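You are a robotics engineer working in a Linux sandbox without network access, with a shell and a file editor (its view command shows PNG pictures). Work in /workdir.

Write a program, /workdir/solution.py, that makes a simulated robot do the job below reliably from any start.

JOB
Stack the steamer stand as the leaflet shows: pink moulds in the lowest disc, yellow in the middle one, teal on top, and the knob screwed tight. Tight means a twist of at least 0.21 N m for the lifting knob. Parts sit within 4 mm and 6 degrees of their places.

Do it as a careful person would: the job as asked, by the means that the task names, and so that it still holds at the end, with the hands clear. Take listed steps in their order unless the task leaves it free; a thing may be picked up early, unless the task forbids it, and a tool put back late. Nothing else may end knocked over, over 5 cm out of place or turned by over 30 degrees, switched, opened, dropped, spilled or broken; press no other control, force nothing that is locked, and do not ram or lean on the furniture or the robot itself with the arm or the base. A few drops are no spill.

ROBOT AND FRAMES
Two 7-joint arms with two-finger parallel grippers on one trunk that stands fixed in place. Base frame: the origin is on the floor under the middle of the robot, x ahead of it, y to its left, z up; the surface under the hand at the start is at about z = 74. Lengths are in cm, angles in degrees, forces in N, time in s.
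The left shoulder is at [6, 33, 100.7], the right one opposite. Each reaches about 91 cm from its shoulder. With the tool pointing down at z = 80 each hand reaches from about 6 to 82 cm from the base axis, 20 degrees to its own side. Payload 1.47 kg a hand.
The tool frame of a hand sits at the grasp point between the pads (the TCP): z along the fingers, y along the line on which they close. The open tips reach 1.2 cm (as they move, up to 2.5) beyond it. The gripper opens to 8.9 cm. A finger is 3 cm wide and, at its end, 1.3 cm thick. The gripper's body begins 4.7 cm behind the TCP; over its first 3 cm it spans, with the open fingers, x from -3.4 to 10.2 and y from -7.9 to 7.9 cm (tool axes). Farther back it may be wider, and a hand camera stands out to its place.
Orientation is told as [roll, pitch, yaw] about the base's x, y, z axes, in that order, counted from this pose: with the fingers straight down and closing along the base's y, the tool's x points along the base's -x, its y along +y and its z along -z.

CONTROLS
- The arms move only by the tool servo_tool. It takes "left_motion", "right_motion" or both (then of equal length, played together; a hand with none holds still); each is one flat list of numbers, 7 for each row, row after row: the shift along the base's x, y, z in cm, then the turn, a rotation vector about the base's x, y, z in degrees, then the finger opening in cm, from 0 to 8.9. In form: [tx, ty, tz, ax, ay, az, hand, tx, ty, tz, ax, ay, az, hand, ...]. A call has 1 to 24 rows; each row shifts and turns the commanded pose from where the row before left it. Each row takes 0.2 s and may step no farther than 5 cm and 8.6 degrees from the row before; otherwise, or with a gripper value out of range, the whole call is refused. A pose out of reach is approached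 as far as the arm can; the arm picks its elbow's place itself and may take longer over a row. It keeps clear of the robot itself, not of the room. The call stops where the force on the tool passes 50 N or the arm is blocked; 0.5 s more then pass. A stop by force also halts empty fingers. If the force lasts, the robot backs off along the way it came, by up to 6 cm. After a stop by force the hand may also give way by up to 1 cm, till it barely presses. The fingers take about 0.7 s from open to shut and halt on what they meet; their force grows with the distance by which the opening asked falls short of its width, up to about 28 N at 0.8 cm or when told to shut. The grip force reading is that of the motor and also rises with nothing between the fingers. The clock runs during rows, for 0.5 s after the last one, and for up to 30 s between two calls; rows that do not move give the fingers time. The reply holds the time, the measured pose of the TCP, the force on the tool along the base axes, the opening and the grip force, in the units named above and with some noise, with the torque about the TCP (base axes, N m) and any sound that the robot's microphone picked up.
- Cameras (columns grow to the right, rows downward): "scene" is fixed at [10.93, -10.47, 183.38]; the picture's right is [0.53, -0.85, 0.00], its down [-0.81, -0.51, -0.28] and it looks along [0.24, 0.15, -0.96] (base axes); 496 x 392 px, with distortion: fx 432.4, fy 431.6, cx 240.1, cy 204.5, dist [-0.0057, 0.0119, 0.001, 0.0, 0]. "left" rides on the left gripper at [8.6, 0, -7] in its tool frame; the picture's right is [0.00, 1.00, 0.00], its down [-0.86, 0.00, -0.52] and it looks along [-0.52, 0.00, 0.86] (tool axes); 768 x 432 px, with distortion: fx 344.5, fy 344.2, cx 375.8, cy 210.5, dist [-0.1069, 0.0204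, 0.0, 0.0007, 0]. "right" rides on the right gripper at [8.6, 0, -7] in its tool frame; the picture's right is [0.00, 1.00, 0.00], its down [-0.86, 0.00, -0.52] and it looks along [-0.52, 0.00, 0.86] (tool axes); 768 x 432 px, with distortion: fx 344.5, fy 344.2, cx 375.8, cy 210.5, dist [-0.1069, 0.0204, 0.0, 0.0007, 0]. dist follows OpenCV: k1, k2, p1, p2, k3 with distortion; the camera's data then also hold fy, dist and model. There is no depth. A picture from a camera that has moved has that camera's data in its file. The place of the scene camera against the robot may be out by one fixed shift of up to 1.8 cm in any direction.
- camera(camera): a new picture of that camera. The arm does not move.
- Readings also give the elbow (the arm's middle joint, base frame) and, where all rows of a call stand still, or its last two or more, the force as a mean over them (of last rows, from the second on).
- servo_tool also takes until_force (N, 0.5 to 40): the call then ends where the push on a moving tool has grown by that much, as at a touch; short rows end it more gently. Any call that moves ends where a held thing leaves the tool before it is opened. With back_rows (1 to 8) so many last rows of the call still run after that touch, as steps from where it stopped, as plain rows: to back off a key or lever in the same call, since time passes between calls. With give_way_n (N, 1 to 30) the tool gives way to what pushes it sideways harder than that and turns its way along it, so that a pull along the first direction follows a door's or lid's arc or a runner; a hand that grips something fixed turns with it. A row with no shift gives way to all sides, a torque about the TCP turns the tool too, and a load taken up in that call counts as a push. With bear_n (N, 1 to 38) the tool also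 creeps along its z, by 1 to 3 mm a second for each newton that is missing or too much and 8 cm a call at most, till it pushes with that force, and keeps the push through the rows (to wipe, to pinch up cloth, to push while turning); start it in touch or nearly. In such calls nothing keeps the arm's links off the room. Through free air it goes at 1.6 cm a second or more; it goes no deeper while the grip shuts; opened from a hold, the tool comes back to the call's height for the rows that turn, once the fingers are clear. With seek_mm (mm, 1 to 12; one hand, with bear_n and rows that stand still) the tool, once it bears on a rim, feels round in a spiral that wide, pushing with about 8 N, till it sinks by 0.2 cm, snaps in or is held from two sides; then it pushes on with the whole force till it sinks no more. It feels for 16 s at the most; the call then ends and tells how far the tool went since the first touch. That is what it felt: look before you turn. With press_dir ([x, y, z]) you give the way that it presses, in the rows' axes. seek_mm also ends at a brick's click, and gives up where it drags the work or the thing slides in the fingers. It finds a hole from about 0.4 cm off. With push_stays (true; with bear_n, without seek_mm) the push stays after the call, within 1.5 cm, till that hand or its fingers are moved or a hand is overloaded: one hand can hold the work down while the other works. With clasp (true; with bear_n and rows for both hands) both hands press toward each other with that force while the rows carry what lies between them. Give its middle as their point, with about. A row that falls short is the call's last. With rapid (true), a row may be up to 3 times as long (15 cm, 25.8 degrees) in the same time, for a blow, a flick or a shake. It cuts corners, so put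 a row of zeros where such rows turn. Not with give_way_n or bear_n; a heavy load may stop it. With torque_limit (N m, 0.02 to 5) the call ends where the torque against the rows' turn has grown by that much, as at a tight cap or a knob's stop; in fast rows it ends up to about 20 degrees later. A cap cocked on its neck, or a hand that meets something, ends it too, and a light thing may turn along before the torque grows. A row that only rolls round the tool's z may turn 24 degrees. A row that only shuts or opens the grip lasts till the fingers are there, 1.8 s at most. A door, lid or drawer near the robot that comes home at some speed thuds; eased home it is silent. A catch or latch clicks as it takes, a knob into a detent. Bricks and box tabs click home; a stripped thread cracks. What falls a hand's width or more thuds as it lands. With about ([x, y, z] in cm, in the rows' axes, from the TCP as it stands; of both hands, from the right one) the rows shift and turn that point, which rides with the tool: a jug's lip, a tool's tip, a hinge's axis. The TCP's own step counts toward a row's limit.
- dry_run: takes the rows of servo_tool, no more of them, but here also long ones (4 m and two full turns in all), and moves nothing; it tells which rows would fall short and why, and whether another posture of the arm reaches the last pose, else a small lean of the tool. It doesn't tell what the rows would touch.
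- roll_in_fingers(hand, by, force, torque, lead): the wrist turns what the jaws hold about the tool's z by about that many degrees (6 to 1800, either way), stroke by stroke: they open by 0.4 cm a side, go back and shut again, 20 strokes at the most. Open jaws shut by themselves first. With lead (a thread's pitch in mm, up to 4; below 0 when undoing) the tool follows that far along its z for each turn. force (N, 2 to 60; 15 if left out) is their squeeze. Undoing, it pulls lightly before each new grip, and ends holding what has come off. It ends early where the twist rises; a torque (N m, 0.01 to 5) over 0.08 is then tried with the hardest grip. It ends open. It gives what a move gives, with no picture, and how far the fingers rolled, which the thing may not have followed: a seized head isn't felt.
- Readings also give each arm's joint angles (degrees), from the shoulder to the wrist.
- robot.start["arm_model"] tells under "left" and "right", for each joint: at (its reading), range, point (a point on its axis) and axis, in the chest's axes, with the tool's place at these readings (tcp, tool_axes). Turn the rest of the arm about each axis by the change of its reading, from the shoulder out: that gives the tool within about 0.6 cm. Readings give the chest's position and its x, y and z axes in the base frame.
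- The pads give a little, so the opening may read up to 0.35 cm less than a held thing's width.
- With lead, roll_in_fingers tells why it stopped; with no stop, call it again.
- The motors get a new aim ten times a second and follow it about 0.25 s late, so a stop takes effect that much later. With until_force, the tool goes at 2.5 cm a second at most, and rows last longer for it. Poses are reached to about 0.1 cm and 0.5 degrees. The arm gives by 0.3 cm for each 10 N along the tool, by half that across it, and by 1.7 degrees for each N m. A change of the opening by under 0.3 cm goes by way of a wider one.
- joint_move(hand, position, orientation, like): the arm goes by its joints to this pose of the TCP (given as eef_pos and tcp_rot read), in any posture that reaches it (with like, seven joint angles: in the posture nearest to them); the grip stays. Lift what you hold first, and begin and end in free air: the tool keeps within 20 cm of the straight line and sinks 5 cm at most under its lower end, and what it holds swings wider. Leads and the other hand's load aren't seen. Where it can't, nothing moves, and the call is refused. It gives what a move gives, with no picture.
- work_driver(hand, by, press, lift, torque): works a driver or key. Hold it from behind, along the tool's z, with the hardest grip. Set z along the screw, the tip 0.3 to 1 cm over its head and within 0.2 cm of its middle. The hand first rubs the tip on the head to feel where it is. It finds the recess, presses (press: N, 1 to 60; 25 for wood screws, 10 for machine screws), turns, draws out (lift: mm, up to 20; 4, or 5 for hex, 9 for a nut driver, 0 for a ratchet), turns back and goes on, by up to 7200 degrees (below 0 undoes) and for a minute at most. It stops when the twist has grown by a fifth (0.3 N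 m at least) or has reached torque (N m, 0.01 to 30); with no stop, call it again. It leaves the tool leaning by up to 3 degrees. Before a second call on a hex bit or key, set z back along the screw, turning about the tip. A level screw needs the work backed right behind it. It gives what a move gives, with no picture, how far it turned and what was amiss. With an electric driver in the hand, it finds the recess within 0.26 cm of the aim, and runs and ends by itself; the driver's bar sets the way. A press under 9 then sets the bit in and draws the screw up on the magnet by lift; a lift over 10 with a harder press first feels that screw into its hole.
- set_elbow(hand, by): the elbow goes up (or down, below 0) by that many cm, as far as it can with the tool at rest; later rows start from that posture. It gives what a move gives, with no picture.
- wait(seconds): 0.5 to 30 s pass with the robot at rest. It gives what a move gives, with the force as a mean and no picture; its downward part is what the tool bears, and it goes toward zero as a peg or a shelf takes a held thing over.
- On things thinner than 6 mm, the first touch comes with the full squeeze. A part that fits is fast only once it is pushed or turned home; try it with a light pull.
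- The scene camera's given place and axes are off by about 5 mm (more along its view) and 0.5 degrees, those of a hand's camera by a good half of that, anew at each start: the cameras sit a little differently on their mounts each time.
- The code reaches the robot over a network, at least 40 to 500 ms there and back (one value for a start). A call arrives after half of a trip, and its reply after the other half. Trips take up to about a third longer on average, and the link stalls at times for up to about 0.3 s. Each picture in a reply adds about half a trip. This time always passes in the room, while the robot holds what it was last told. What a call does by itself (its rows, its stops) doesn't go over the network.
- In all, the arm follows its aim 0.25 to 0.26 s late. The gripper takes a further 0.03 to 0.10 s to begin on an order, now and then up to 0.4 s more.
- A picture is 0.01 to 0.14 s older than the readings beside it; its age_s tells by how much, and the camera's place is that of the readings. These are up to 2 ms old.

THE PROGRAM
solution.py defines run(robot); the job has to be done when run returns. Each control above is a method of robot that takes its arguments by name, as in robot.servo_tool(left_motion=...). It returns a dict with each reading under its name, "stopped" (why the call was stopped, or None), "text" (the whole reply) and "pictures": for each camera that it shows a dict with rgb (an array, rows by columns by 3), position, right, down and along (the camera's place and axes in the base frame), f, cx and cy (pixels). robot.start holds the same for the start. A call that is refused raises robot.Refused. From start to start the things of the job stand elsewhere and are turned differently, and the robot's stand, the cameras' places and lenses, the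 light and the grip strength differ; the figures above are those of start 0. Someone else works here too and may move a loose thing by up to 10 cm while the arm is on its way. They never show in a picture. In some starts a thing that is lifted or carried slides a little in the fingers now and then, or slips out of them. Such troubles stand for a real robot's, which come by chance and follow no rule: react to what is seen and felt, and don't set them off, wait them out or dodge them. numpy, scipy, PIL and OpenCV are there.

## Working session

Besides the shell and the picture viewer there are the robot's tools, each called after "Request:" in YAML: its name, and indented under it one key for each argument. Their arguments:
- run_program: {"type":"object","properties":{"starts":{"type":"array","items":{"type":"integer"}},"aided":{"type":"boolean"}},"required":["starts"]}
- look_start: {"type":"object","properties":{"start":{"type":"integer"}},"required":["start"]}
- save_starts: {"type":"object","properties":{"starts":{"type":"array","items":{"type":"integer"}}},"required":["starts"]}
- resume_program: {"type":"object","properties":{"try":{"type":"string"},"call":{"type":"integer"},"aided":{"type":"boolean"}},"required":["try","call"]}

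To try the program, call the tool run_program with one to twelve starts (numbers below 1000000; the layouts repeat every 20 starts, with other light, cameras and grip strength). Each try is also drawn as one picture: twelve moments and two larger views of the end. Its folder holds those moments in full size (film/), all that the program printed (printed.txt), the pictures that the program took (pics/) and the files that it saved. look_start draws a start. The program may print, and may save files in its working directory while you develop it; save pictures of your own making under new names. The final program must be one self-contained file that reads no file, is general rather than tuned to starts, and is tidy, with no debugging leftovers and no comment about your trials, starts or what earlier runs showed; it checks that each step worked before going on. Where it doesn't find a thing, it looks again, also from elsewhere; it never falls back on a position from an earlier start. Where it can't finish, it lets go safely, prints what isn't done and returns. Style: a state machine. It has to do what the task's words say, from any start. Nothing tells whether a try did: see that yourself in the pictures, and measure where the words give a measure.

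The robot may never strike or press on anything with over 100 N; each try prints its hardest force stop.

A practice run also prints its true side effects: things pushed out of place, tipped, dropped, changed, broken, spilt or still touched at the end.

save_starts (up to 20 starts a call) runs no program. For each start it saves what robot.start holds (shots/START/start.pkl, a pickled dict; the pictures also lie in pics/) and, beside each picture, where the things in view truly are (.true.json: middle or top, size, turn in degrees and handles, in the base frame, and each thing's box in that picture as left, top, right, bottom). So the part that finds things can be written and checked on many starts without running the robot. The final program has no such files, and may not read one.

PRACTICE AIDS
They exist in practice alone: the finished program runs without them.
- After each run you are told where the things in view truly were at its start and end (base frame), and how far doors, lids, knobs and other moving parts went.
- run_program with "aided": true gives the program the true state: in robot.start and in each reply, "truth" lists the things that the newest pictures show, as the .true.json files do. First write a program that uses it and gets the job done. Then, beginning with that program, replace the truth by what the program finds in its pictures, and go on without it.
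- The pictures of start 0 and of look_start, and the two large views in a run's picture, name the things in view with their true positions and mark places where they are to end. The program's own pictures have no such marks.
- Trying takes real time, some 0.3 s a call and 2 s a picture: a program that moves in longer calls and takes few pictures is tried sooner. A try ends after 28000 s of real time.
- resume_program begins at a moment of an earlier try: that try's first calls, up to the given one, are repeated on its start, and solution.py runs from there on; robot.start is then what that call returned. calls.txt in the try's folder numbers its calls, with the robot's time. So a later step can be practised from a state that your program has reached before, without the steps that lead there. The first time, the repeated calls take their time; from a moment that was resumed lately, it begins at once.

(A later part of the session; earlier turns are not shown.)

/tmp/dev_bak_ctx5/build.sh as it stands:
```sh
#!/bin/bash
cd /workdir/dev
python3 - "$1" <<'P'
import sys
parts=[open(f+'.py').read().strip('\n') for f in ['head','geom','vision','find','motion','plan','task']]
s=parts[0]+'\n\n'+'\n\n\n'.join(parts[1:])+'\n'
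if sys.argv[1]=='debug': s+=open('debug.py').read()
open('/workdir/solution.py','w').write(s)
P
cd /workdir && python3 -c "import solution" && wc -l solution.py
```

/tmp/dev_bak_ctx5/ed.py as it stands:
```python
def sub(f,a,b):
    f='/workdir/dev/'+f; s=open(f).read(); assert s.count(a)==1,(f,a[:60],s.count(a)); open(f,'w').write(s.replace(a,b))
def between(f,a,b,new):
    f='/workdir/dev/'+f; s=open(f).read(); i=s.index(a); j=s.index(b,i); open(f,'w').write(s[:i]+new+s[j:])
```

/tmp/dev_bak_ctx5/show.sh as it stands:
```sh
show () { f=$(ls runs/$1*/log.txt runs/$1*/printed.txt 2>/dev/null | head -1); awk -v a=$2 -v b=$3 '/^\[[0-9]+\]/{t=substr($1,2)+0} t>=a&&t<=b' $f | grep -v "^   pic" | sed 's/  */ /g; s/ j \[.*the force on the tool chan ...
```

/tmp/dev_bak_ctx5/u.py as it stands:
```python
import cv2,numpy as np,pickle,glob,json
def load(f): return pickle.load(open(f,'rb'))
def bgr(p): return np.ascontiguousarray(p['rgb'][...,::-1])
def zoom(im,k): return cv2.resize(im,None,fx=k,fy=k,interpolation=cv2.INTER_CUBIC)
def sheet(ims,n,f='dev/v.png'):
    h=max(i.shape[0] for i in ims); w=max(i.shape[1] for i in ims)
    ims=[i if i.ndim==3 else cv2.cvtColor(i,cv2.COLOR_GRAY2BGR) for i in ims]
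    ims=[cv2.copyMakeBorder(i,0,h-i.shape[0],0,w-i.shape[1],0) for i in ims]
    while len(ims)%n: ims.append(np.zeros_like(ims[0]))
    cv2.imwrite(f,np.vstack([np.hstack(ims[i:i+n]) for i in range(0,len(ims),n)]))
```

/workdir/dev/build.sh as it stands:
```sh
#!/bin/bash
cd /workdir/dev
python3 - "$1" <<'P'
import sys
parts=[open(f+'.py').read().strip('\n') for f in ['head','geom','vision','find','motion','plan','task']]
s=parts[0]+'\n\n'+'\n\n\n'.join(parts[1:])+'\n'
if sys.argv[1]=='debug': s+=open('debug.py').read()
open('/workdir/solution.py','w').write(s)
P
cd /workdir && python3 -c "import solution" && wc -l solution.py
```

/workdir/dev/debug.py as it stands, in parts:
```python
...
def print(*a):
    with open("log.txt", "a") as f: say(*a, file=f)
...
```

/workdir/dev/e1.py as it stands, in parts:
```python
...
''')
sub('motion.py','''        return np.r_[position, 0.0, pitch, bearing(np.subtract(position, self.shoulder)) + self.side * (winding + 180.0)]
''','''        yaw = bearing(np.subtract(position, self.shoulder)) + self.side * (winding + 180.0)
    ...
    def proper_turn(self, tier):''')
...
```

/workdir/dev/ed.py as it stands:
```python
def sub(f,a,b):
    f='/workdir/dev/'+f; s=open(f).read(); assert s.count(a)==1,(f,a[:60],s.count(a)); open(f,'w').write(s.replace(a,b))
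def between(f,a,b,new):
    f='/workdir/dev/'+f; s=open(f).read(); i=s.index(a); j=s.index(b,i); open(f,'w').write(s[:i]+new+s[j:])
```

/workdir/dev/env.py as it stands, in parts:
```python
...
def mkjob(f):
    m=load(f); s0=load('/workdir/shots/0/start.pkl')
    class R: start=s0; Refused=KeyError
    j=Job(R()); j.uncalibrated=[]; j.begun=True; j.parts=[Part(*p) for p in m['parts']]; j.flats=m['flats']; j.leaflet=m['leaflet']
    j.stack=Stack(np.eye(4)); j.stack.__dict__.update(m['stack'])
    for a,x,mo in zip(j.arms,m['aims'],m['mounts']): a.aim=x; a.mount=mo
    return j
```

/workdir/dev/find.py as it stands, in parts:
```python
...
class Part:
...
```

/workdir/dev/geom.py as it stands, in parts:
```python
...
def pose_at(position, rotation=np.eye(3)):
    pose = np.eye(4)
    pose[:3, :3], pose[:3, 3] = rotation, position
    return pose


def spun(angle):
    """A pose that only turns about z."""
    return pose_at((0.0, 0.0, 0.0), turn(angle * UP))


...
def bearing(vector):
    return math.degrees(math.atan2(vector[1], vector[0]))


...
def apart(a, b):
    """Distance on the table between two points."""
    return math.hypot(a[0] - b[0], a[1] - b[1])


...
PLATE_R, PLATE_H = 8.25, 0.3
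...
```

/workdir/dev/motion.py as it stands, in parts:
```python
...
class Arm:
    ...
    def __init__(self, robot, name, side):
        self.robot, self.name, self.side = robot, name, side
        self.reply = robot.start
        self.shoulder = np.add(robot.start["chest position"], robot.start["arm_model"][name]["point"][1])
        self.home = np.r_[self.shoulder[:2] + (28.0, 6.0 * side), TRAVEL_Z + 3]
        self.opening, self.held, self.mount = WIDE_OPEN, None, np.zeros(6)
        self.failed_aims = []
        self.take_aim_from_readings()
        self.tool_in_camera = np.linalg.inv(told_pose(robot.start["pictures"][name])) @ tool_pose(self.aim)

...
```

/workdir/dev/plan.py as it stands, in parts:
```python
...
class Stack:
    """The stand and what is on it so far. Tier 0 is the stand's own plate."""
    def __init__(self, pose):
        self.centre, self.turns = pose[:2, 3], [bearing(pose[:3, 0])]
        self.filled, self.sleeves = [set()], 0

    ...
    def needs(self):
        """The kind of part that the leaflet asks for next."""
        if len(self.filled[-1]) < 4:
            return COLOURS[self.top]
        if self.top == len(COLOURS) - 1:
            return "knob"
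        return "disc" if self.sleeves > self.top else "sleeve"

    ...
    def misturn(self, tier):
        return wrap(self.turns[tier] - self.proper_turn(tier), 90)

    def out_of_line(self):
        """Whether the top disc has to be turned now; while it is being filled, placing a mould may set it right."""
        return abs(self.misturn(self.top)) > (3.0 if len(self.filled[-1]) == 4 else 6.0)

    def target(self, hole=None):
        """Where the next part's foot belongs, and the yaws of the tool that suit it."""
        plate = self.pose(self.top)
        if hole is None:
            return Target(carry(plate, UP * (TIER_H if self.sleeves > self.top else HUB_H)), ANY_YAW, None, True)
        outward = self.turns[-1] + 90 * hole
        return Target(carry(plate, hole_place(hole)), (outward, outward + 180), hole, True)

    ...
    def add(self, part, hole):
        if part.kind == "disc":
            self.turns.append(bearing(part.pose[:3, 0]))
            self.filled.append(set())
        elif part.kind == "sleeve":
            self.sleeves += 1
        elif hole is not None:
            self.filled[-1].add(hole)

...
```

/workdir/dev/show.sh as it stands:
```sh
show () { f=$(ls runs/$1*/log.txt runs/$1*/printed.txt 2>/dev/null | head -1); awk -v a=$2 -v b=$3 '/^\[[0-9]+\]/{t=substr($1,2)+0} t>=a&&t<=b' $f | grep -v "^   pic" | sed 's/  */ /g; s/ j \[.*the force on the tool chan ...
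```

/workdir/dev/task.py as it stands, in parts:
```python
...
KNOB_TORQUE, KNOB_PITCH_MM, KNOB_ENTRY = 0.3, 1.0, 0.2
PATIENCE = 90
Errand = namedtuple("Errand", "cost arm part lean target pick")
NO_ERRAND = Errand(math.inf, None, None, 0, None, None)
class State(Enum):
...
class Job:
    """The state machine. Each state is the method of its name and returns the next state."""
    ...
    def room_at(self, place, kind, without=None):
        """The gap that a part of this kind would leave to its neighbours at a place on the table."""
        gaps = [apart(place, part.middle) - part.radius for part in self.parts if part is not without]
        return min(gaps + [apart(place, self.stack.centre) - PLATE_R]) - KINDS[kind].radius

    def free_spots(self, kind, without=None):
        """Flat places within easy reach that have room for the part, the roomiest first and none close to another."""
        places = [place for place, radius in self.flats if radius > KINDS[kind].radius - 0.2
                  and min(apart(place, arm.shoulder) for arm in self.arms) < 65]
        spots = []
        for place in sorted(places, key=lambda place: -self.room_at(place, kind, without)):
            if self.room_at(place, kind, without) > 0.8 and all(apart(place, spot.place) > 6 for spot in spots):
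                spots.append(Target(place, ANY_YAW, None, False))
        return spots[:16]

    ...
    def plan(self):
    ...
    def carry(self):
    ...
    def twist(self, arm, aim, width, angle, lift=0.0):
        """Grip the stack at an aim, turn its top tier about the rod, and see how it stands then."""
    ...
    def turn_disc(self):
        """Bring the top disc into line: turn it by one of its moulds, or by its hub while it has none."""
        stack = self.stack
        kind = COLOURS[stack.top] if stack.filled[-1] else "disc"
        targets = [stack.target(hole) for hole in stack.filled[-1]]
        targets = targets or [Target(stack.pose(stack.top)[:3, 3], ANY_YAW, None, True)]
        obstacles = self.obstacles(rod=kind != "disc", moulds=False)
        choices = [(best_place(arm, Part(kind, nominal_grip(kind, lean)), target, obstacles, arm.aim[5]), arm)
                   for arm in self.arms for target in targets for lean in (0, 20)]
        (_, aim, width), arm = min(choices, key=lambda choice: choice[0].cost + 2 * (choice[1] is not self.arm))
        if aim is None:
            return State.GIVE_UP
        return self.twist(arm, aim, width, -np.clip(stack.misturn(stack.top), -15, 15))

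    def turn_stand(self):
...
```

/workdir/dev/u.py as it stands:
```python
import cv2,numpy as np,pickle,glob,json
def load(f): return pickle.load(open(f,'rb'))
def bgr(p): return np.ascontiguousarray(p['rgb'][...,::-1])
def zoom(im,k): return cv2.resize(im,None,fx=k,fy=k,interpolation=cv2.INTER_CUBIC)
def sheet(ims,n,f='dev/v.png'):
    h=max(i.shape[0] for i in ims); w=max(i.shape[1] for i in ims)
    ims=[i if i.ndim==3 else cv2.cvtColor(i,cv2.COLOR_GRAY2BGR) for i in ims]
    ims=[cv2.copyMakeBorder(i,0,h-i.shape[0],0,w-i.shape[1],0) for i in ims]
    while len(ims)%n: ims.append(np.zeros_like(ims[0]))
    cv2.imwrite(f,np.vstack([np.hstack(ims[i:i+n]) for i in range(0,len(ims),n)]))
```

View /workdir/runs/035_start126/film.png

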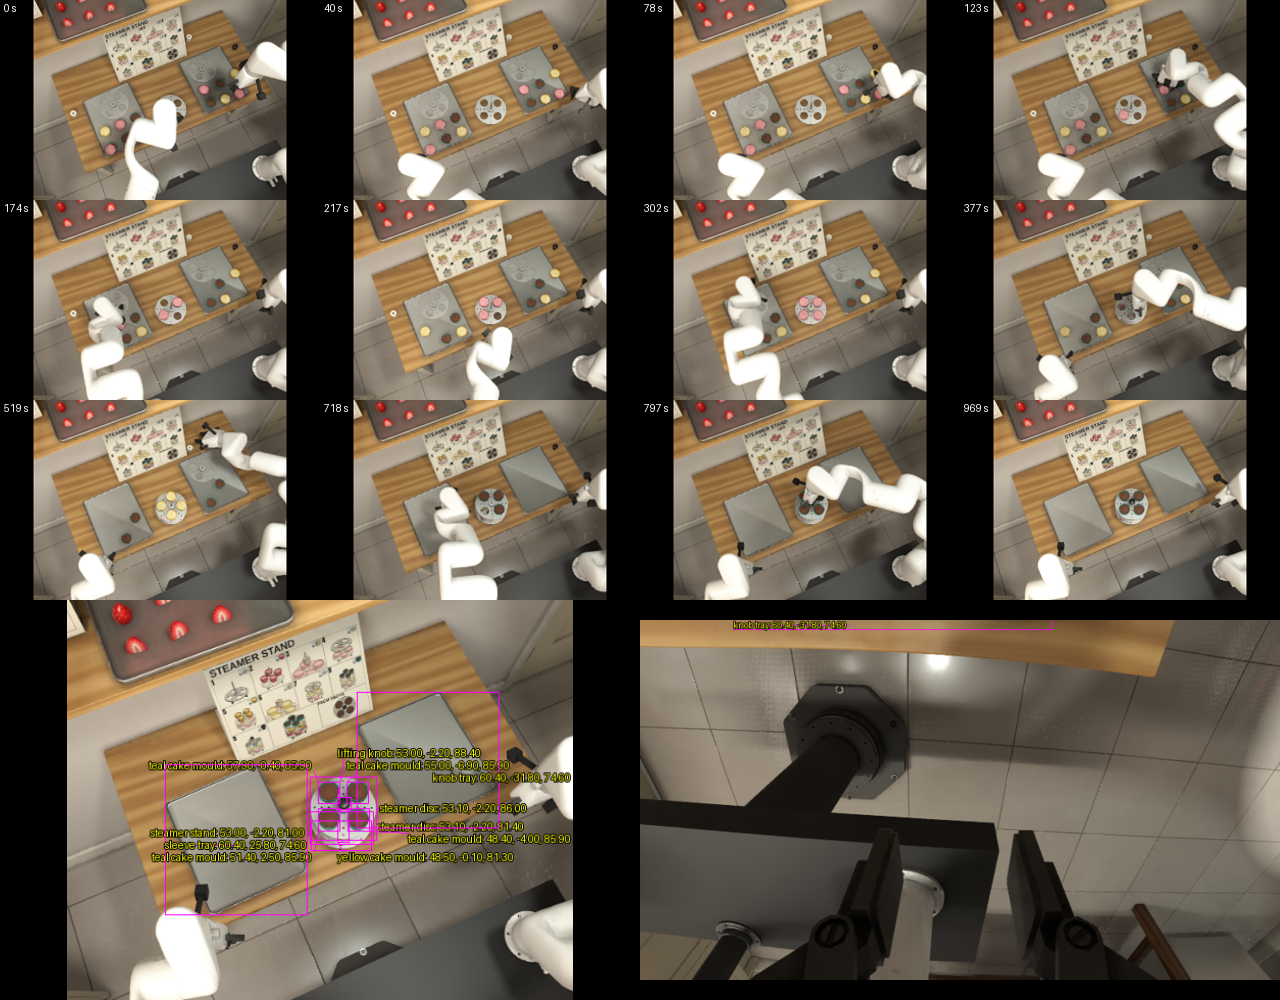

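```bash
cd /workdir; for d in runs/035_start1*; do echo -n "${d##*start}: "; awk '/^\[[0-9]+\]/{st=$2} st=="CHECK" && /^   part/{for(i=1;i<=NF;i++) if($i=="misturn" && $2!="pink") printf "%s%s ", substr($2,1,1), $(i+1)} END{print ""}' $d/log.txt; done
```

```text
120: s0.0 d-0.2 y-0.3 y1.3 y1.6 y-0.2 s1.6 d0.2 t0.2 t-0.2 t-1.3 t-1.5 k-1.3 k-1.3 
121: s0.0 d-0.2 y-0.4 y-0.1 y-0.2 y-0.5 s-0.1 d-0.1 t-0.2 t-0.0 t-0.3 t-0.8 k-0.5 k-0.5 
122: s0.0 d0.6 y0.4 y-0.0 y-0.2 y0.3 s-0.2 d-0.3 t-0.8 t-0.7 t-0.8 t-0.4 k-1.3 k-1.3 
123: s0.0 d-0.1 y-0.0 y1.3 y-0.1 y1.3 s1.4 d-1.3 t-1.3 t-1.2 t-1.7 t-1.5 k0.1 k0.1 
124: s0.0 d0.1 y-0.1 y-0.1 y0.4 y0.6 s0.4 d-0.5 t-0.6 t-0.6 t-1.0 t-0.8 k-0.8 k-0.8 
125: s0.0 d0.1 y0.0 y0.3 y-0.2 y0.1 s0.3 d-0.5 t-0.5 t0.0 t-0.1 t0.5 k0.2 k0.2 
126: s0.0 d0.7 y-0.6 y1.2 y-0.2 y0.9 s-0.3 d-0.0 t-0.1 t-0.1 t2.6 t-0.4 k-1.7 k-1.7 
127: s0.0 d-0.2 y-0.3 y-0.1 y-0.6 y-0.5 s-0.4 d-0.0 t0.1 t-0.1 t0.1 t0.4 k0.3 k0.3 
128: s0.0 d-0.2 y0.9 y0.2 y-0.0 y0.7 s0.2 d-0.1 t2.0 t-0.7 t-0.8 t-0.1 k0.3 k0.3 k0.3 
129: s0.0 d0.1 y-0.1 y0.7 y1.0 y1.0 s1.2 d-0.1 t0.0 t-1.1 t-1.0 t-0.8 k-1.1 k-1.1 
130: s0.0 d-0.3 y-0.0 y-1.0 y-1.0 y-1.6 s-1.1 d-0.0 t-0.1 t-0.7 t-0.7 t-0.7 k-0.4 k-0.4 
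131: s0.0 d-0.0 y-0.2 y0.0 y-0.4 y0.1 s-0.3 d0.1 t0.1 t-0.0 t2.6 t3.2 k1.6 k1.6 
```

```bash
cd /workdir; grep -c TURN_DISC runs/035_*/log.txt | tr '\n' ' '; echo; t=$(grep TURN_DISC runs/035_start131/log.txt | head -1 | tr -dc 0-9); source dev/show.sh; show 035_start131 $((t-70)) $((t+60)) 150 | grep -E "^\[|stack|part|!|left" | head -60
```

```text
runs/035_start120/log.txt:0 runs/035_start121/log.txt:0 runs/035_start122/log.txt:0 runs/035_start123/log.txt:0 runs/035_start124/log.txt:0 runs/035_start125/log.txt:0 runs/035_start126/log.txt:0 runs/035_start127/log.txt:0 runs/035_start128/log.txt:0 runs/035_start129/log.txt:0 runs/035_start130/log.txt:0 runs/035_start131/log.txt:1 
[705] CARRY
[709] AIM
 stack True [58.72 5.66] [ 12.46 57.43 103.47] q 0.65 sh 0.73 dz -0.03 tilt 0.1
[709] SEAT
 stack True [58.7 5.66] [ 12.46 57.43 103.51] q 0.64 sh 0.70 dz -0.01 tilt 0.1
 left [-0.06 0.01 0.1 0.2 0.1 -0.01] F [ 0.4 0.1 -0.6] j [ 19. 22. 5. 102. -2. 56. -52.] w -53
[720] RELEASE
[724] CHECK
 stack True [58.7 5.71] [ 12.46 57.43 105.05] q 0.67 sh 0.81 dz -0.04 tilt 0.1
 part teal [57.38 10.7 84.2 ] tilt 0.7 q 0.82 misturn 2.6 open 6.75 0.1
[724] PLAN
[724] APPROACH
[734] GRASP
 part teal [40.89 -3.57 73.98] tilt 0.0 q 0.86 misturn 2.6 open 5.2 16.3
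[745] CARRY
[749] AIM
 stack True [58.76 5.59] [ 12.46 57.43 105.67] q 0.64 sh 0.70 dz 0.02 tilt 0.1
[749] SEAT
 stack True [58.79 5.63] [ 12.46 57.43 105.72] q 0.61 sh 0.67 dz 0.01 tilt 0.2
 left [-0.27 -0.05 0.12 0.2 -0.3 -3.22] F [-0.5 -0.4 0.1] j [ 37. 37. -6. 79. 3. 64. -72.] w -70
[760] RELEASE
[765] CHECK
 stack True [58.79 5.61] [ 12.46 57.43 105.62] q 0.60 sh 0.77 dz 0.00 tilt 0.1
 part teal [59.93 0.64 84.24] tilt 0.3 q 0.85 misturn 3.2 open 6.75 0.1
[765] PLAN
[765] TURN_DISC
 stack True [58.82 5.64] [ 12.46 57.43 104.54] q 0.60 sh 0.73 dz -0.06 tilt 1.8
[780] PLAN
[780] APPROACH
[785] GRASP
 part knob [ 60.49 -36.51 74.41] tilt 0.0 q 0.76 misturn 2.1 open 3.16 21.8
[797] CARRY
[801] AIM
 stack True [58.79 5.63] [ 12.46 57.43 104.04] q 0.58 sh 0.77 dz -0.02 tilt 1.2
[801] THREAD
 stack True [58.77 5.64] [ 12.46 57.43 104.1 ] q 0.57 sh 0.78 dz 0.01 tilt 1.1
 ! right [ 58.89 5.63 91.36 0.2 0. -149.8 ] -> [ 58.46 5.5 91.34 0.3 0.08 -149.92] F [-0.1 0.5 -0.3] o 3.16 TOUCH
 left [ 0.17 0.01 0.65 -0.1 -0. 0.2 ] F [-1.3 -1. 3.3] j [ 44. 41. -13. 68. 9. 72. 2.] w 6
[815] FEEL_WAY
 left [ 0.17 0.01 0.65 -0.1 -0. 0.2 ] F [-1.3 -1. 3.3] j [ 44. 41. -13. 68. 9. 72. 2.] w 6
[815] RELEASE
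[820] CHECK
 part knob [58.85 5.57 87.42] tilt 1.4 q 0.79 misturn 1.6 open 4.61 0.1
[820] SCREW
```

```bash
cd /workdir/dev; cat > e2.py <<'E'
from ed import sub
sub('plan.py','''        """Whether the top disc has to be turned now; while it is being filled, placing a mould may set it right."""
        return abs(self.misturn(self.top)) > (3.0 if len(self.filled[-1]) == 4 else 6.0)
''','''        """Whether the top disc has to be turned now. Till it is full, placing a mould may still set it right."""
        return abs(self.misturn(self.top)) > (min(2.0 + self.trims, 5.0) if len(self.filled[-1]) == 4 else 6.0)
''')
sub('plan.py','self.filled, self.sleeves = [set()], 0','self.filled, self.sleeves, self.trims = [set()], 0, 0')
sub('plan.py','''            self.filled.append(set())
''','''            self.filled.append(set())
            self.trims = 0
''')
sub('task.py','''        return self.twist(arm, aim, width, -np.clip(stack.misturn(stack.top), -15, 15))
''','''        misturn = np.clip(stack.misturn(stack.top), -15, 15)
        stack.trims += len(targets) == 4
        return self.twist(arm, aim, width, -misturn - math.copysign(HOLE_PLAY, misturn) * (kind != "disc"))
''')
sub('task.py','''PATIENCE = 90
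''','''HOLE_PLAY = 0.8
PATIENCE = 90
''')
E
python3 e2.py
cat > x8.py <<'E'

# ---- practice harness: discs put on askew
_goal_for0 = Job.goal_for
def _goal_for(self, target, bound):
    p = Stack.proper_turn
    Stack.proper_turn = lambda s, tier: p(s, tier) + (12.0 if tier == 1 else -5.0)
    try: return _goal_for0(self, target, bound)
    finally: Stack.proper_turn = p
Job.goal_for = _goal_for
_seat0 = Job.seat
def _seat(self):
    self.swing = lambda a: None
    try: return _seat0(self)
    finally: del self.swing
Job.seat = _seat
E
cat > t22.py <<'E'
from env import *
seen={}
for d in sorted(glob.glob('/workdir/runs/03[0245]_*')):
    n=int(d.split('start')[1])%20; fs=sorted(glob.glob(d+'/model_*.pkl'))
    if fs: seen[n]=fs[0]
for n in sorted(seen):
    m=load(seen[n]); L=m['leaflet']
    print(n,seen[n].split('/')[3],'leaf',L[:2,3].round(0),'%.0f'%bearing(L[:3,0]),'stand',m['stack']['centre'].round(0),*[p[0][0]+str(p[1][:2,3].round(0).astype(int).tolist()) for p in m['parts'] if p[0] in('sleeve','knob')],len(m['parts']))
E
python3 t22.py
```

```text
0 035_start120 leaf [65.  1.] 1 stand [41.  2.] k[62, -42] s[34, -49] s[56, 6] 17
1 035_start121 leaf [76.  7.] -2 stand [54.  4.] k[86, -26] s[41, -42] s[69, 48] 17
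2 035_start122 leaf [76.  7.] -1 stand [50.  2.] s[82, -31] k[64, -45] s[65, 55] 17
3 035_start123 leaf [74.  5.] 1 stand [55.  9.] s[74, -43] k[62, -41] s[38, 12] 17
4 035_start124 leaf [75. 11.] 0 stand [59. 11.] k[82, -21] s[63, -37] s[60, 60] 17
5 035_start125 leaf [80.  6.] 0 stand [58.  5.] s[82, -30] k[65, -43] s[66, 48] 17
6 035_start126 leaf [81. -4.] -1 stand [53. -2.] s[89, -31] k[72, -53] s[71, 47] 17
7 035_start127 leaf [70. -4.] 1 stand [48. -3.] k[71, -49] s[62, -53] s[64, 7] 17
8 035_start128 leaf [70.  1.] 0 stand [52.  0.] k[71, -47] s[62, -38] s[36, 51] 17
9 035_start129 leaf [80. 11.] 0 stand [58.  9.] s[70, -38] k[54, -36] s[74, 17] 17
10 035_start130 leaf [70.  2.] -1 stand [46. -4.] s[82, -34] k[72, -30] s[50, 10] 17
11 035_start131 leaf [75. -3.] 2 stand [59.  6.] k[61, -36] s[63, -44] s[64, 46] 17
14 034_start114 leaf [65.  6.] 0 stand [42.  4.] k[75, -36] s[35, -44] s[40, 57] 17
16 030_start76 leaf [76.  8.] 1 stand [65. 11.] s[42, -2] k[41, -42] s[37, 45] 17
17 030_start77 leaf [70. -8.] 0 stand [54. -5.] k[82, -38] s[69, -53] s[32, 26] 18
18 030_start78 leaf [75. 11.] 0 stand [49. 12.] k[76, -38] s[45, -38] s[63, 51] 17
19 032_start99 leaf [74. -9.] -0 stand [57. -9.] k[44, -57] s[56, -59] s[55, 40] 17
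```

```bash
cd /workdir/dev; cat > t23.py <<'E'
from env import *
import builtins,time
f=sorted(glob.glob('/workdir/runs/'+sys.argv[1]+'*/model_*.pkl'))[0]
for kind in ('sleeve','knob'):
  j=mkjob(f); st=j.stack
  if kind=='sleeve': st.filled=[{0,1,2,3}]; j.parts=[p for p in j.parts if p.kind not in('pink','sleeve')]
  else:
    j.flats+= [(p.place,p.radius) for p in j.parts]
    st.turns=[st.turns[0]+45*k for k in range(3)]; st.filled=[{0,1,2,3}]*3; st.sleeves=2; j.parts=[]
  base=list(j.parts); print(kind,'leaflet',j.leaflet[:2,3].round(),'stand',st.centre.round())
  ys=np.arange(60,-61,-6)
  print('   ',''.join('%4d'%y for y in ys))
  for x in range(94,29,-6):
    row=''
    for y in ys:
        p=Part(kind,pose_at((x,y,74.0))); l=carry(np.linalg.inv(j.leaflet),p.place)
        if (l[0]>-2.5 and abs(l[1])<24) or j.room_at(p.place,kind)<1.5 or l[0]<-39 or abs(l[1])>56: row+='    '; continue
        j.parts=base+[p]; s=j.plan(); j.parts=base
        row+='   X' if s is not State.APPROACH else '%4s'%(('r' if not j.errand.target.on_stack else '')+'%d'%min(j.errand.cost,99))
    print('%3d'%x,row,flush=True)
E
(timeout 550 python3 t23.py 035_start126 > /tmp/a.txt &  timeout 550 python3 t23.py 035_start120 > /tmp/b.txt; wait); cat /tmp/a.txt /tmp/b.txt
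```

```text
sleeve leaflet [81. -4.] stand [53. -2.]
      60  54  48  42  36  30  24  18  12   6   0  -6 -12 -18 -24 -30 -36 -42 -48 -54 -60
 94            X   X  11  11   X                                   X  11   X   X   X    
 88            6   5   4   4   7                                   7   5   5   6   8    
 82            2   1   1   1   2                                   2   1   2   2   2    
 76            0   0   1               1   1   2   1   1   1               1   1        
 70            0   0                   0   0   0   1   0                   0   1        
 64            0   0   0               0   0       1   0   1               0   0   0    
 58            0   0                                       0   1                   0    
 52            0   0       0           1                   0                   0   0    
 46            0   0   0                               2                   0   0   0    
 40                                                                                     
 34                                                                                     
knob leaflet [81. -4.] stand [53. -2.]
      60  54  48  42  36  30  24  18  12   6   0  -6 -12 -18 -24 -30 -36 -42 -48 -54 -60
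 94            X   X  r9  r9   X                                   X r10   X   X   X    
 88           r5  r4  r4  r4  r5                                  r6  r5  r5  r6  r7    
 82           r3  r3  r2  r2  r3                                  r4  r3  r4  r4  r4    
 76           r2   5   4   4   5  r2  r2  r2  r3  r3  r3  r3   6   5   5   5  r3  r3    
 70            1   1   1   1   1   1   1   3  r3   4   2   2   2   1   1   1   1   2    
 64            1   1   1   1   1   1   1   7      r5   3   1   1   1   1   1   1   1    
 58            1   1   1   1   1   1   2                   2   1   1   1   1   1   1    
 52            1   1   1   1   1   1   5                   2   1   1   1   1   1   1    
 46            1   1   1   1   1   1   2              10   2   2   1   1   1   1   1    
 40                                                                                     
 34                                                                                     
sleeve leaflet [65.  1.] stand [41.  2.]
      60  54  48  42  36  30  24  18  12   6   0  -6 -12 -18 -24 -30 -36 -42 -48 -54 -60
 94        X   X   X  11  11                                   X  r9  r9   X   X   X    
 88        8   6   5   4   4                                   X   5   5   5   6   9    
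 82        2   2   1   1   1                                  10   2   2   2   2   2    
 76        1   0   0   0   1                                   3   1   1   1   1   1    
 70        0   0   0   0   0                                   2   0   0   0   0   0    
 64        0   0   0                                                   0       1   0    
 58        0   0                   0   0   0   0   0   0                       0   0    
 52        0   0                   0   0   0       0   0                   0   0   0    
 46        0   0                   0                   0   1               1   0   0    
 40        0           0   0                           0   0   2               0   0    
 34        0   0   0               0   0               0               1   0   0   0    
knob leaflet [65.  1.] stand [41.  2.]
      60  54  48  42  36  30  24  18  12   6   0  -6 -12 -18 -24 -30 -36 -42 -48 -54 -60
 94        X   X   X  r9  r9                                   X r10 r10   X   X   X    
 88       r6  r5  r5  r4  r5                                   X  r5  r5  r6  r6  r7    
 82       r3  r3  r3  r2  r3                                 r12  r3  r3  r4  r4  r4    
 76       r2  r2   5   4   5                                  r5   5   5   5  r3  r3    
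 70        1   1   1   1   2                                  r4   2   2   1   1   2    
 64        1   1   1   1   1                                   3   2   1   1   1   1    
 58        1   1   1   1   1   1   1   1   1   2   2   2   2   2   1   1   1   1   1    
 52        1   1   1   1   1   1   1   2  r3      r3   1   1   1   1   1   1   1   1    
 46        1   1   1   1   1   1   1  r3               4   2   1   1   1   1   1   1    
 40        1   1   1   1   1   1   1                   8   2   1   1   1   1   1   1    
 34        1   1   1   1   1   1   1  10               2   2   1   1   1   1   1   1    
```

```bash
cd /workdir/dev; cat > t24.py <<'E'
from env import *
import time
rng=np.random.default_rng(int(sys.argv[1])); t0=time.time()
fs=[sorted(glob.glob(d+'/model_*.pkl'))[0] for d in sorted(glob.glob('/workdir/runs/035_*'))]
while time.time()-t0<480:
    f=fs[rng.integers(len(fs))]; j=mkjob(f); st=j.stack
    L=j.leaflet[:2,3]
    for _ in range(200):
        c=np.array([L[0]-rng.uniform(11,31),st.centre[1]+rng.uniform(-8,8)])
        if c[0]<68 and min(apart(c,p.place)-p.radius for p in j.parts)>PLATE_R+0.8: break
    st.centre=c; st.turns=[rng.uniform(0,90)]; log=''; worst=0
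    for step in range(40):
        s=j.plan()
        if s is State.TURN_STAND:
            a=max((25,-25,50,-50,90,-90,135,-135,180),key=j.holes_in_reach); st.turns[0]+=a; log+=f' turn{a}'; continue
        if s is not State.APPROACH: log+=' FAIL '+st.needs()+str(st.filled[-1]); break
        e=j.errand; j.arm=e.arm; j.parts.remove(e.part); j.flats.append((e.part.place,e.part.radius)); worst=max(worst,e.cost)
        if not e.target.on_stack: j.parts.append(Part(e.part.kind,pose_at(e.target.place))); log+=' relay-'+e.part.kind; continue
        if e.part.kind=='knob': break
        st.add(Part(e.part.kind,spun(st.proper_turn(st.top+1))),e.target.hole)
    print(f.split('/')[3][-3:],c.round(),'gap %.0f'%(L[0]-c[0]),'worst %.0f'%worst,log,flush=True)
E
(OMP_NUM_THREADS=1 timeout 570 python3 t24.py 1 > /tmp/a.txt & OMP_NUM_THREADS=1 timeout 570 python3 t24.py 2 > /tmp/b.txt; wait); cat /tmp/a.txt /tmp/b.txt | wc -l; cat /tmp/a.txt /tmp/b.txt | grep -E "FAIL|turn|worst [1-9][0-9]" | head -50
```

```text
193
125 [61.  6.] gap 19 worst 6  turn25
125 [63.  5.] gap 17 worst 7  turn25 relay-pink
120 [42.  7.] gap 24 worst 5  turn25
130 [40. -9.] gap 30 worst 7  turn25 relay-pink
124 [47. 13.] gap 28 worst 5  turn25 relay-knob
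126 [60. -7.] gap 21 worst 8  turn-25 relay-pink
129 [61.  6.] gap 19 worst 8  turn50 relay-pink
129 [61.  9.] gap 19 worst 8  turn25 relay-pink relay-knob
125 [60.  1.] gap 20 worst 8  turn-25 relay-pink
124 [58. 19.] gap 17 worst 10  relay-yellow relay-knob
128 [59. -0.] gap 12 worst 5  turn25
123 [63.  2.] gap 11 worst 6  turn25
125 [67.  7.] gap 13 worst 11  turn135 relay-yellow relay-knob
125 [65.  4.] gap 15 worst 7  turn135 FAIL knob{0, 1, 2, 3}
130 [ 58. -10.] gap 12 worst 7  turn50
129 [61.  2.] gap 19 worst 6  turn50
129 [66.  1.] gap 14 worst 9  turn90 relay-pink
122 [52. 10.] gap 24 worst 10 
121 [64. -0.] gap 12 worst 8  turn50 relay-knob
125 [60.  4.] gap 20 worst 4  turn-25
124 [45. 14.] gap 30 worst 5  turn25 relay-knob
130 [57. -2.] gap 13 worst 12  turn25
130 [ 57. -10.] gap 13 worst 7  turn25
123 [62. 12.] gap 12 worst 8  turn25 relay-pink relay-knob
131 [60.  5.] gap 15 worst 5  turn-25
123 [61.  5.] gap 13 worst 5  turn-25
126 [64. -8.] gap 17 worst 8  turn-50
127 [ 45. -10.] gap 25 worst 7  turn25 relay-pink
124 [52. 13.] gap 23 worst 8  turn25 relay-knob
126 [64.  0.] gap 17 worst 8  turn-50 relay-pink
125 [66.  6.] gap 14 worst 7  turn-50 FAIL knob{0, 1, 2, 3}
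125 [67.  1.] gap 13 worst 10  turn90 relay-pink FAIL knob{0, 1, 2, 3}
129 [64. 12.] gap 16 worst 11  FAIL sleeve{0, 1, 2, 3}
126 [66. -3.] gap 15 worst 9  turn50 relay-pink
122 [61. -3.] gap 14 worst 5  turn25
129 [64. 11.] gap 16 worst 10  turn-25 relay-knob
131 [59. -1.] gap 16 worst 5  turn25
123 [61.  3.] gap 13 worst 12  turn25
126 [61.  0.] gap 19 worst 9  turn50
126 [63.  0.] gap 18 worst 8  turn25 relay-pink
131 [61.  1.] gap 14 worst 5  turn25
129 [64. 13.] gap 16 worst 9  turn25 relay-pink FAIL sleeve{0, 1, 2, 3}
125 [68.  6.] gap 12 worst 9  turn135 relay-pink relay-yellow relay-knob
121 [63.  1.] gap 12 worst 7  turn-25 relay-knob
125 [67.  5.] gap 13 worst 11  turn135 relay-yellow FAIL knob{0, 1, 2, 3}
125 [63.  3.] gap 17 worst 6  turn-25
121 [62. -1.] gap 14 worst 7  turn-25 relay-pink relay-knob
```

```bash
cd /workdir/dev; cat > e3.py <<'E'
from ed import sub
sub('motion.py','self.shoulder[:2] + (28.0, 6.0 * side)','self.shoulder[:2] + (27.0, 11.0 * side)')
sub('task.py','''        """Flat places within easy reach that have room for the part, the roomiest first and none close to another."""
''','''        """Flat places within easy reach that have room for the part: roomy ones first, then those near the stack."""
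        def rank(place):
            return -min(self.room_at(place, kind, without), 7.0), apart(place, self.stack.centre)

''')
sub('task.py','sorted(places, key=lambda place: -self.room_at(place, kind, without))','sorted(places, key=rank)')
E
python3 e3.py; sed -i 's/<480/<400/' t24.py; (OMP_NUM_THREADS=1 timeout 570 python3 t24.py 1 > /tmp/a.txt & OMP_NUM_THREADS=1 timeout 570 python3 t24.py 2 > /tmp/b.txt; wait); cat /tmp/a.txt /tmp/b.txt | wc -l; cat /tmp/a.txt /tmp/b.txt | grep -E "FAIL|\[ ?[45].*turn|worst [1-9][0-9]" | head -50; grep -c turn /tmp/a.txt /tmp/b.txt
```

```text
156
124 [58. 19.] gap 17 worst 10  relay-knob
128 [59. -0.] gap 12 worst 5  turn25
125 [67.  7.] gap 13 worst 11  turn135 relay-yellow relay-knob
130 [ 58. -10.] gap 12 worst 7  turn50
130 [57. -2.] gap 13 worst 12  turn25
130 [ 57. -10.] gap 13 worst 7  turn25
125 [67.  1.] gap 13 worst 10  turn90 relay-pink relay-knob
129 [64. 12.] gap 16 worst 11  FAIL sleeve{0, 1, 2, 3}
129 [64. 11.] gap 16 worst 10  turn-25 relay-knob
131 [59. -1.] gap 16 worst 5  turn25
123 [61.  3.] gap 13 worst 12  turn25
129 [64. 13.] gap 16 worst 7  turn25 relay-pink FAIL sleeve{0, 1, 2, 3}
/tmp/a.txt:14
/tmp/b.txt:20
```

```bash
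cd /workdir; dev/build.sh debug && cat dev/x8.py >> solution.py
```

```text
2031 solution.py
```

Request:
run_program:
  starts: [141,144,156,153]
  aided: true

```text
start 141: the program ran to its end; ended at 997 s after 513 calls; force stops 0; side effects: none; picture: runs/036_start141/film.png
truly, at the start (base frame, cm): steamer stand middle [54.2, 4.2, 81.0], turned 103.0 degrees; pink cake mould middle [42.6, 44.9, 76.0], turned -90.0 degrees; pink cake mould middle [50.8, 36.3, 76.0], turned -90.0 degrees; pink cake mould middle [46.2, -34.2, 76.0], turned 30.0 degrees; pink cake mould middle [51.5, -15.9, 76.0], turned -90.0 degrees; spacer sleeve middle [68.7, 47.7, 75.9], turned -172.0 degrees; steamer disc middle [63.3, 33.5, 75.2], turned -90.0 degrees; yellow cake mould middle [40.9, 26.2, 76.0], turned 71.0 degrees; yellow cake mould middle [50.8, 44.9, 76.0], turned -90.0 degrees; yellow cake mould middle [43.3, -24.5, 76.0], turned -90.0 degrees; yellow cake mould middle [59.3, -35.0, 76.0], turned 88.0 degrees; spacer sleeve middle [40.5, -42.6, 75.5], turned -23.0 degrees; steamer disc middle [64.0, -21.7, 75.2], turned -90.0 degrees; teal cake mould middle [42.6, 36.3, 76.0], turned -90.0 degrees; teal cake mould middle [69.0, 14.8, 75.6], turned 9.0 degrees; teal cake mould middle [43.3, -15.9, 76.0], turned -90.0 degrees
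truly, at the end (base frame, cm): steamer stand middle [54.2, 4.3, 81.0], turned 103.0 degrees; pink cake mould middle [51.5, -0.1, 76.7], turned -167.0 degrees; pink cake mould middle [49.9, 7.0, 76.7], turned 86.0 degrees; steamer disc middle [54.2, 4.3, 81.4], turned -121.0 degrees; yellow cake mould middle [55.5, -0.8, 81.3], turned 69.0 degrees; yellow cake mould middle [59.3, 5.6, 81.3], turned -92.0 degrees; yellow cake mould middle [49.3, 3.2, 81.3], turned -122.0 degrees; steamer disc middle [54.3, 4.3, 86.0], turned -77.0 degrees; teal cake mould middle [58.7, 1.6, 85.9], turned -91.0 degrees; teal cake mould middle [50.1, 7.0, 85.9], turned 51.0 degrees; teal cake mould middle [57.0, 8.7, 85.9], turned -93.0 degrees; teal cake mould middle [51.6, 0.0, 85.9], turned -93.0 degrees; lifting knob middle [54.2, 4.3, 88.4], turned -172.0 degrees; sleeve tray middle [55.3, 36.3, 74.6], turned -90.0 degrees; knob tray middle [56.0, -24.5, 74.6], turned -90.0 degrees

start 144: the program ran to its end; ended at 1043 s after 522 calls; force stops 0; side effects: none; picture: runs/036_start144/film.png
truly, at the start (base frame, cm): steamer stand middle [58.9, 11.3, 81.0], turned -126.0 degrees; pink cake mould middle [44.5, 59.3, 75.6], turned 136.0 degrees; pink cake mould middle [50.3, 40.8, 76.0], turned -91.0 degrees; pink cake mould middle [41.7, -26.5, 76.0], turned -88.0 degrees; pink cake mould middle [49.4, -9.1, 76.0], turned -88.0 degrees; spacer sleeve middle [59.6, 60.3, 75.5], turned 110.0 degrees; steamer disc middle [62.7, 37.8, 75.2], turned -91.0 degrees; yellow cake mould middle [42.0, 32.4, 76.0], turned -91.0 degrees; yellow cake mould middle [50.4, 49.4, 76.0], turned -91.0 degrees; yellow cake mould middle [41.5, -17.9, 76.0], turned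 -88.0 degrees; yellow cake mould middle [49.9, -26.3, 76.0], turned -88.0 degrees; spacer sleeve middle [62.9, -37.4, 75.5], turned 47.0 degrees; steamer disc middle [62.1, -14.5, 75.2], turned -88.0 degrees; teal cake mould middle [41.2, 40.0, 76.0], turned 117.0 degrees; teal cake mould middle [50.2, 32.2, 76.0], turned -91.0 degrees; teal cake mould middle [41.2, -9.3, 76.0], turned -88.0 degrees
truly, at the end (base frame, cm): steamer stand middle [58.9, 11.3, 81.0], turned -126.0 degrees; steamer disc middle [58.9, 11.4, 81.4], turned -81.0 degrees; yellow cake mould middle [63.1, 8.4, 81.3], turned -82.0 degrees; yellow cake mould middle [61.9, 15.6, 81.3], turned -97.0 degrees; yellow cake mould middle [55.9, 7.2, 81.3], turned -80.0 degrees; steamer disc middle [58.9, 11.4, 86.0], turned -127.0 degrees; teal cake mould middle [64.0, 12.1, 85.9], turned 124.0 degrees; teal cake mould middle [58.1, 16.5, 85.9], turned 25.0 degrees; teal cake mould middle [59.6, 6.3, 85.9], turned -97.0 degrees; teal cake mould middle [53.9, 10.8, 85.9], turned -81.0 degrees; lifting knob middle [58.9, 11.3, 88.4], turned -129.0 degrees; sleeve tray middle [54.8, 40.7, 74.6], turned -91.0 degrees; knob tray middle [54.2, -17.5, 74.6], turned -88.0 degrees

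start 156: the program ran to its end; ended at 979 s after 488 calls; force stops 0; side effects: none; picture: runs/036_start156/film.png
truly, at the start (base frame, cm): steamer stand middle [60.8, 3.1, 81.0], turned 66.0 degrees; pink cake mould middle [55.5, 54.3, 75.6], turned 153.0 degrees; pink cake mould middle [51.5, 36.5, 76.0], turned -90.0 degrees; pink cake mould middle [43.3, -33.1, 76.0], turned -90.0 degrees; pink cake mould middle [51.5, -15.9, 76.0], turned -90.0 degrees; spacer sleeve middle [37.2, 45.3, 75.5], turned -160.0 degrees; steamer disc middle [64.0, 33.7, 75.2], turned -90.0 degrees; yellow cake mould middle [43.3, 27.9, 76.0], turned -90.0 degrees; yellow cake mould middle [51.5, 45.1, 76.0], turned -90.0 degrees; yellow cake mould middle [43.3, -24.5, 76.0], turned -90.0 degrees; yellow cake mould middle [56.0, -35.6, 76.0], turned 135.0 degrees; spacer sleeve middle [41.5, -2.3, 75.5], turned 154.0 degrees; steamer disc middle [64.0, -21.7, 75.2], turned -90.0 degrees; teal cake mould middle [43.3, 36.5, 76.0], turned -90.0 degrees; teal cake mould middle [52.9, 19.2, 75.6], turned 57.0 degrees; teal cake mould middle [41.9, -16.3, 76.0], turned 124.0 degrees
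truly, at the end (base frame, cm): steamer stand middle [60.8, 3.2, 81.0], turned 66.0 degrees; pink cake mould middle [56.0, 1.3, 76.7], turned 67.0 degrees; pink cake mould middle [62.7, -1.6, 76.7], turned -84.0 degrees; pink cake mould middle [59.0, 8.0, 76.7], turned -98.0 degrees; steamer disc middle [60.9, 3.2, 81.4], turned -70.0 degrees; yellow cake mould middle [63.0, 7.8, 81.3], turned -78.0 degrees; yellow cake mould middle [65.5, 1.0, 81.3], turned -84.0 degrees; yellow cake mould middle [56.2, 5.3, 81.3], turned -70.0 degrees; yellow cake mould middle [58.7, -1.5, 81.3], turned 141.0 degrees; steamer disc middle [60.8, 3.2, 86.0], turned -114.0 degrees; teal cake mould middle [58.8, 7.9, 85.9], turned -80.0 degrees; teal cake mould middle [65.6, 5.1, 85.9], turned 67.0 degrees; teal cake mould middle [56.2, 1.4, 85.9], turned 129.0 degrees; teal cake mould middle [62.6, -1.4, 85.9], turned -84.0 degrees; lifting knob middle [60.8, 3.2, 88.4], turned 67.0 degrees; sleeve tray middle [56.0, 36.5, 74.6], turned -90.0 degrees

start 153: the program ran to its end; ended at 1001 s after 507 calls; force stops 0; side effects: none; picture: runs/036_start153/film.png
truly, at the start (base frame, cm): steamer stand middle [42.1, 0.6, 81.0], turned 8.0 degrees; pink cake mould middle [33.3, 40.1, 76.0], turned -90.0 degrees; pink cake mould middle [41.5, 31.5, 76.0], turned -90.0 degrees; pink cake mould middle [33.3, -38.1, 76.0], turned -90.0 degrees; pink cake mould middle [41.5, -20.9, 76.0], turned -90.0 degrees; spacer sleeve middle [39.9, 50.3, 75.5], turned -141.0 degrees; steamer disc middle [54.0, 28.7, 75.2], turned -90.0 degrees; yellow cake mould middle [33.3, 22.9, 76.0], turned -90.0 degrees; yellow cake mould middle [41.5, 40.1, 76.0], turned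 -90.0 degrees; yellow cake mould middle [33.3, -29.5, 76.0], turned -90.0 degrees; yellow cake mould middle [41.5, -38.1, 76.0], turned -90.0 degrees; spacer sleeve middle [42.0, -12.6, 75.5], turned 24.0 degrees; steamer disc middle [54.0, -26.7, 75.2], turned -90.0 degrees; teal cake mould middle [33.3, 31.5, 76.0], turned -90.0 degrees; teal cake mould middle [41.5, 22.9, 76.0], turned -90.0 degrees; teal cake mould middle [33.3, -20.9, 76.0], turned -90.0 degrees
truly, at the end (base frame, cm): steamer stand middle [42.1, 0.6, 81.0], turned 9.0 degrees; pink cake mould middle [38.9, -3.6, 76.7], turned -172.0 degrees; pink cake mould middle [45.2, 4.8, 76.7], turned -84.0 degrees; steamer disc middle [42.1, 0.6, 86.0], turned -83.0 degrees; yellow cake mould middle [42.7, -4.6, 81.3], turned -128.0 degrees; yellow cake mould middle [47.3, 1.2, 81.3], turned -97.0 degrees; yellow cake mould middle [37.1, 0.1, 81.3], turned -130.0 degrees; yellow cake mould middle [41.6, 5.7, 81.3], turned -86.0 degrees; steamer disc middle [42.1, 0.6, 81.4], turned -128.0 degrees; teal cake mould middle [38.2, 3.7, 85.9], turned -84.0 degrees; teal cake mould middle [46.2, -2.6, 85.9], turned -83.0 degrees; teal cake mould middle [45.3, 4.7, 85.9], turned -54.0 degrees; teal cake mould middle [39.1, -3.3, 85.9], turned -85.0 degrees; lifting knob middle [42.1, 0.6, 88.4], turned 19.0 degrees; sleeve tray middle [46.0, 31.5, 74.6], turned -90.0 degrees; knob tray middle [46.0, -29.5, 74.6], turned -90.0 degrees
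```

```bash
cd /workdir; for d in runs/036_start1*; do echo -n "${d##*start}: "; awk '/^\[[0-9]+\]/{st=$2; if(st=="TURN_DISC") printf "TURN "} (st=="CHECK"||st=="GRASP") && /^   part/{for(i=1;i<=NF;i++) if($i=="misturn" && $2!="pink" && st=="CHECK") printf "%s%s ", substr($2,1,1), $(i+1)} END{print ""}' $d/log.txt; done; N=30 python3 dev/dig.py 036 | grep -vE "unwind|roll \[.*\] [0-9.]+$|seek|slid" | cut -c1-170
```

```text
141: s0.0 d12.1 TURN y0.4 y-0.9 y-1.0 y0.1 s-0.8 d-5.4 t-5.2 t-5.3 t-3.9 t-4.2 TURN k-0.3 k-0.3 
144: s0.0 d11.9 TURN y-0.4 y-0.6 y-0.3 y-0.3 s-0.5 d-5.5 t-5.5 t-5.5 t-6.0 TURN t-1.8 k-1.6 k-1.6 
153: s0.0 d11.6 TURN y0.2 y2.6 y1.3 y-0.8 s1.2 d-5.1 t-5.5 t-4.3 t-6.5 TURN t-0.4 k-0.5 k-0.5 
156: s0.0 d11.3 TURN y-1.4 y-2.6 y-2.5 y-1.5 s-1.4 d-5.1 t-5.0 t-4.0 t-3.9 t-5.1 TURN k-1.2 k-1.2 
== 036_start141 placed 16 t 993 heldq 0.57 stackq 0.55 misturn 12.1 elbow 3
   729 right knob [ 86.43 -26.5   74.17] lean 40 cost 4.9 c5
   759 SET_DOWN
   roll [54.18, 4.25, 90.91] 184.0 the twist at the wrist rose to the torque asked for
   993 Done: the stand is stacked and the knob is tight.
== 036_start144 placed 16 t 1039 heldq 0.65 stackq 0.63 misturn 11.9 elbow 3
   546 The sleeve part is not over the rod; lifting it and trying again.
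   786 right knob [ 81.51 -20.97  74.12] lean 20 cost 4.6 c5
   812 SET_DOWN
   roll [58.86, 11.39, 91.08] 184.0 the twist at the wrist rose to the torque asked for
   1039 Done: the stand is stacked and the knob is tight.
== 036_start153 placed 16 t 997 heldq 0.49 stackq 0.53 misturn 11.6 elbow 4
   162 GRASP pink  ! left [ 41.89 31.28 79.72 0.2 -9.8 135.1 ] -> [ 41.54 31.24 78.44 0.12 -9.88 134.76] F [-0.6 -0.1 1.8] o 6.77 j [ 41. 3. -35. 144. -6. 41. -34.] stopp
   162 No good grip on the pink part; trying again.
   171 The pink part is not as it was seen; looking for it again.
   606 AIM disc stack True [42.19  0.6 ] [50.23  6.4 ] q 0.53 sh 0.65 dz -0.12 tilt 0.5
   805 THREAD knob stack True [42.2  0.7] [50.23  6.4  49.73] q 0.54 sh 0.77 dz -0.00 tilt 0.8
   roll [42.01, 0.59, 90.78] 234.0 the twist at the wrist rose to the torque asked for
   997 Done: the stand is stacked and the knob is tight.
== 036_start156 placed 16 t 975 heldq 0.60 stackq 0.58 misturn 11.3 elbow 4
   486 CARRY yellow  ! left [ 64.46 4.01 98.87 -0.5 0. 154.6 ] -> [ 65.44 1.03 98.9 -0.2 -0.2 155.1 ] F [ 0.6 -0.2 -1.4] o 5.25 j [175. -63. -96. 53. -65. 101. 24.] left 
   486 CARRY  travel failed left [ 64.46 4.01 98.87 -0.5 0. 154.6 ] [ 65.44 1.03 93.9 -0.2 -0.2 155.1 ]
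   roll [60.79, 3.18, 91.16] 208.0 the twist at the wrist rose to the torque asked for
   975 Done: the stand is stacked and the knob is tight.
```

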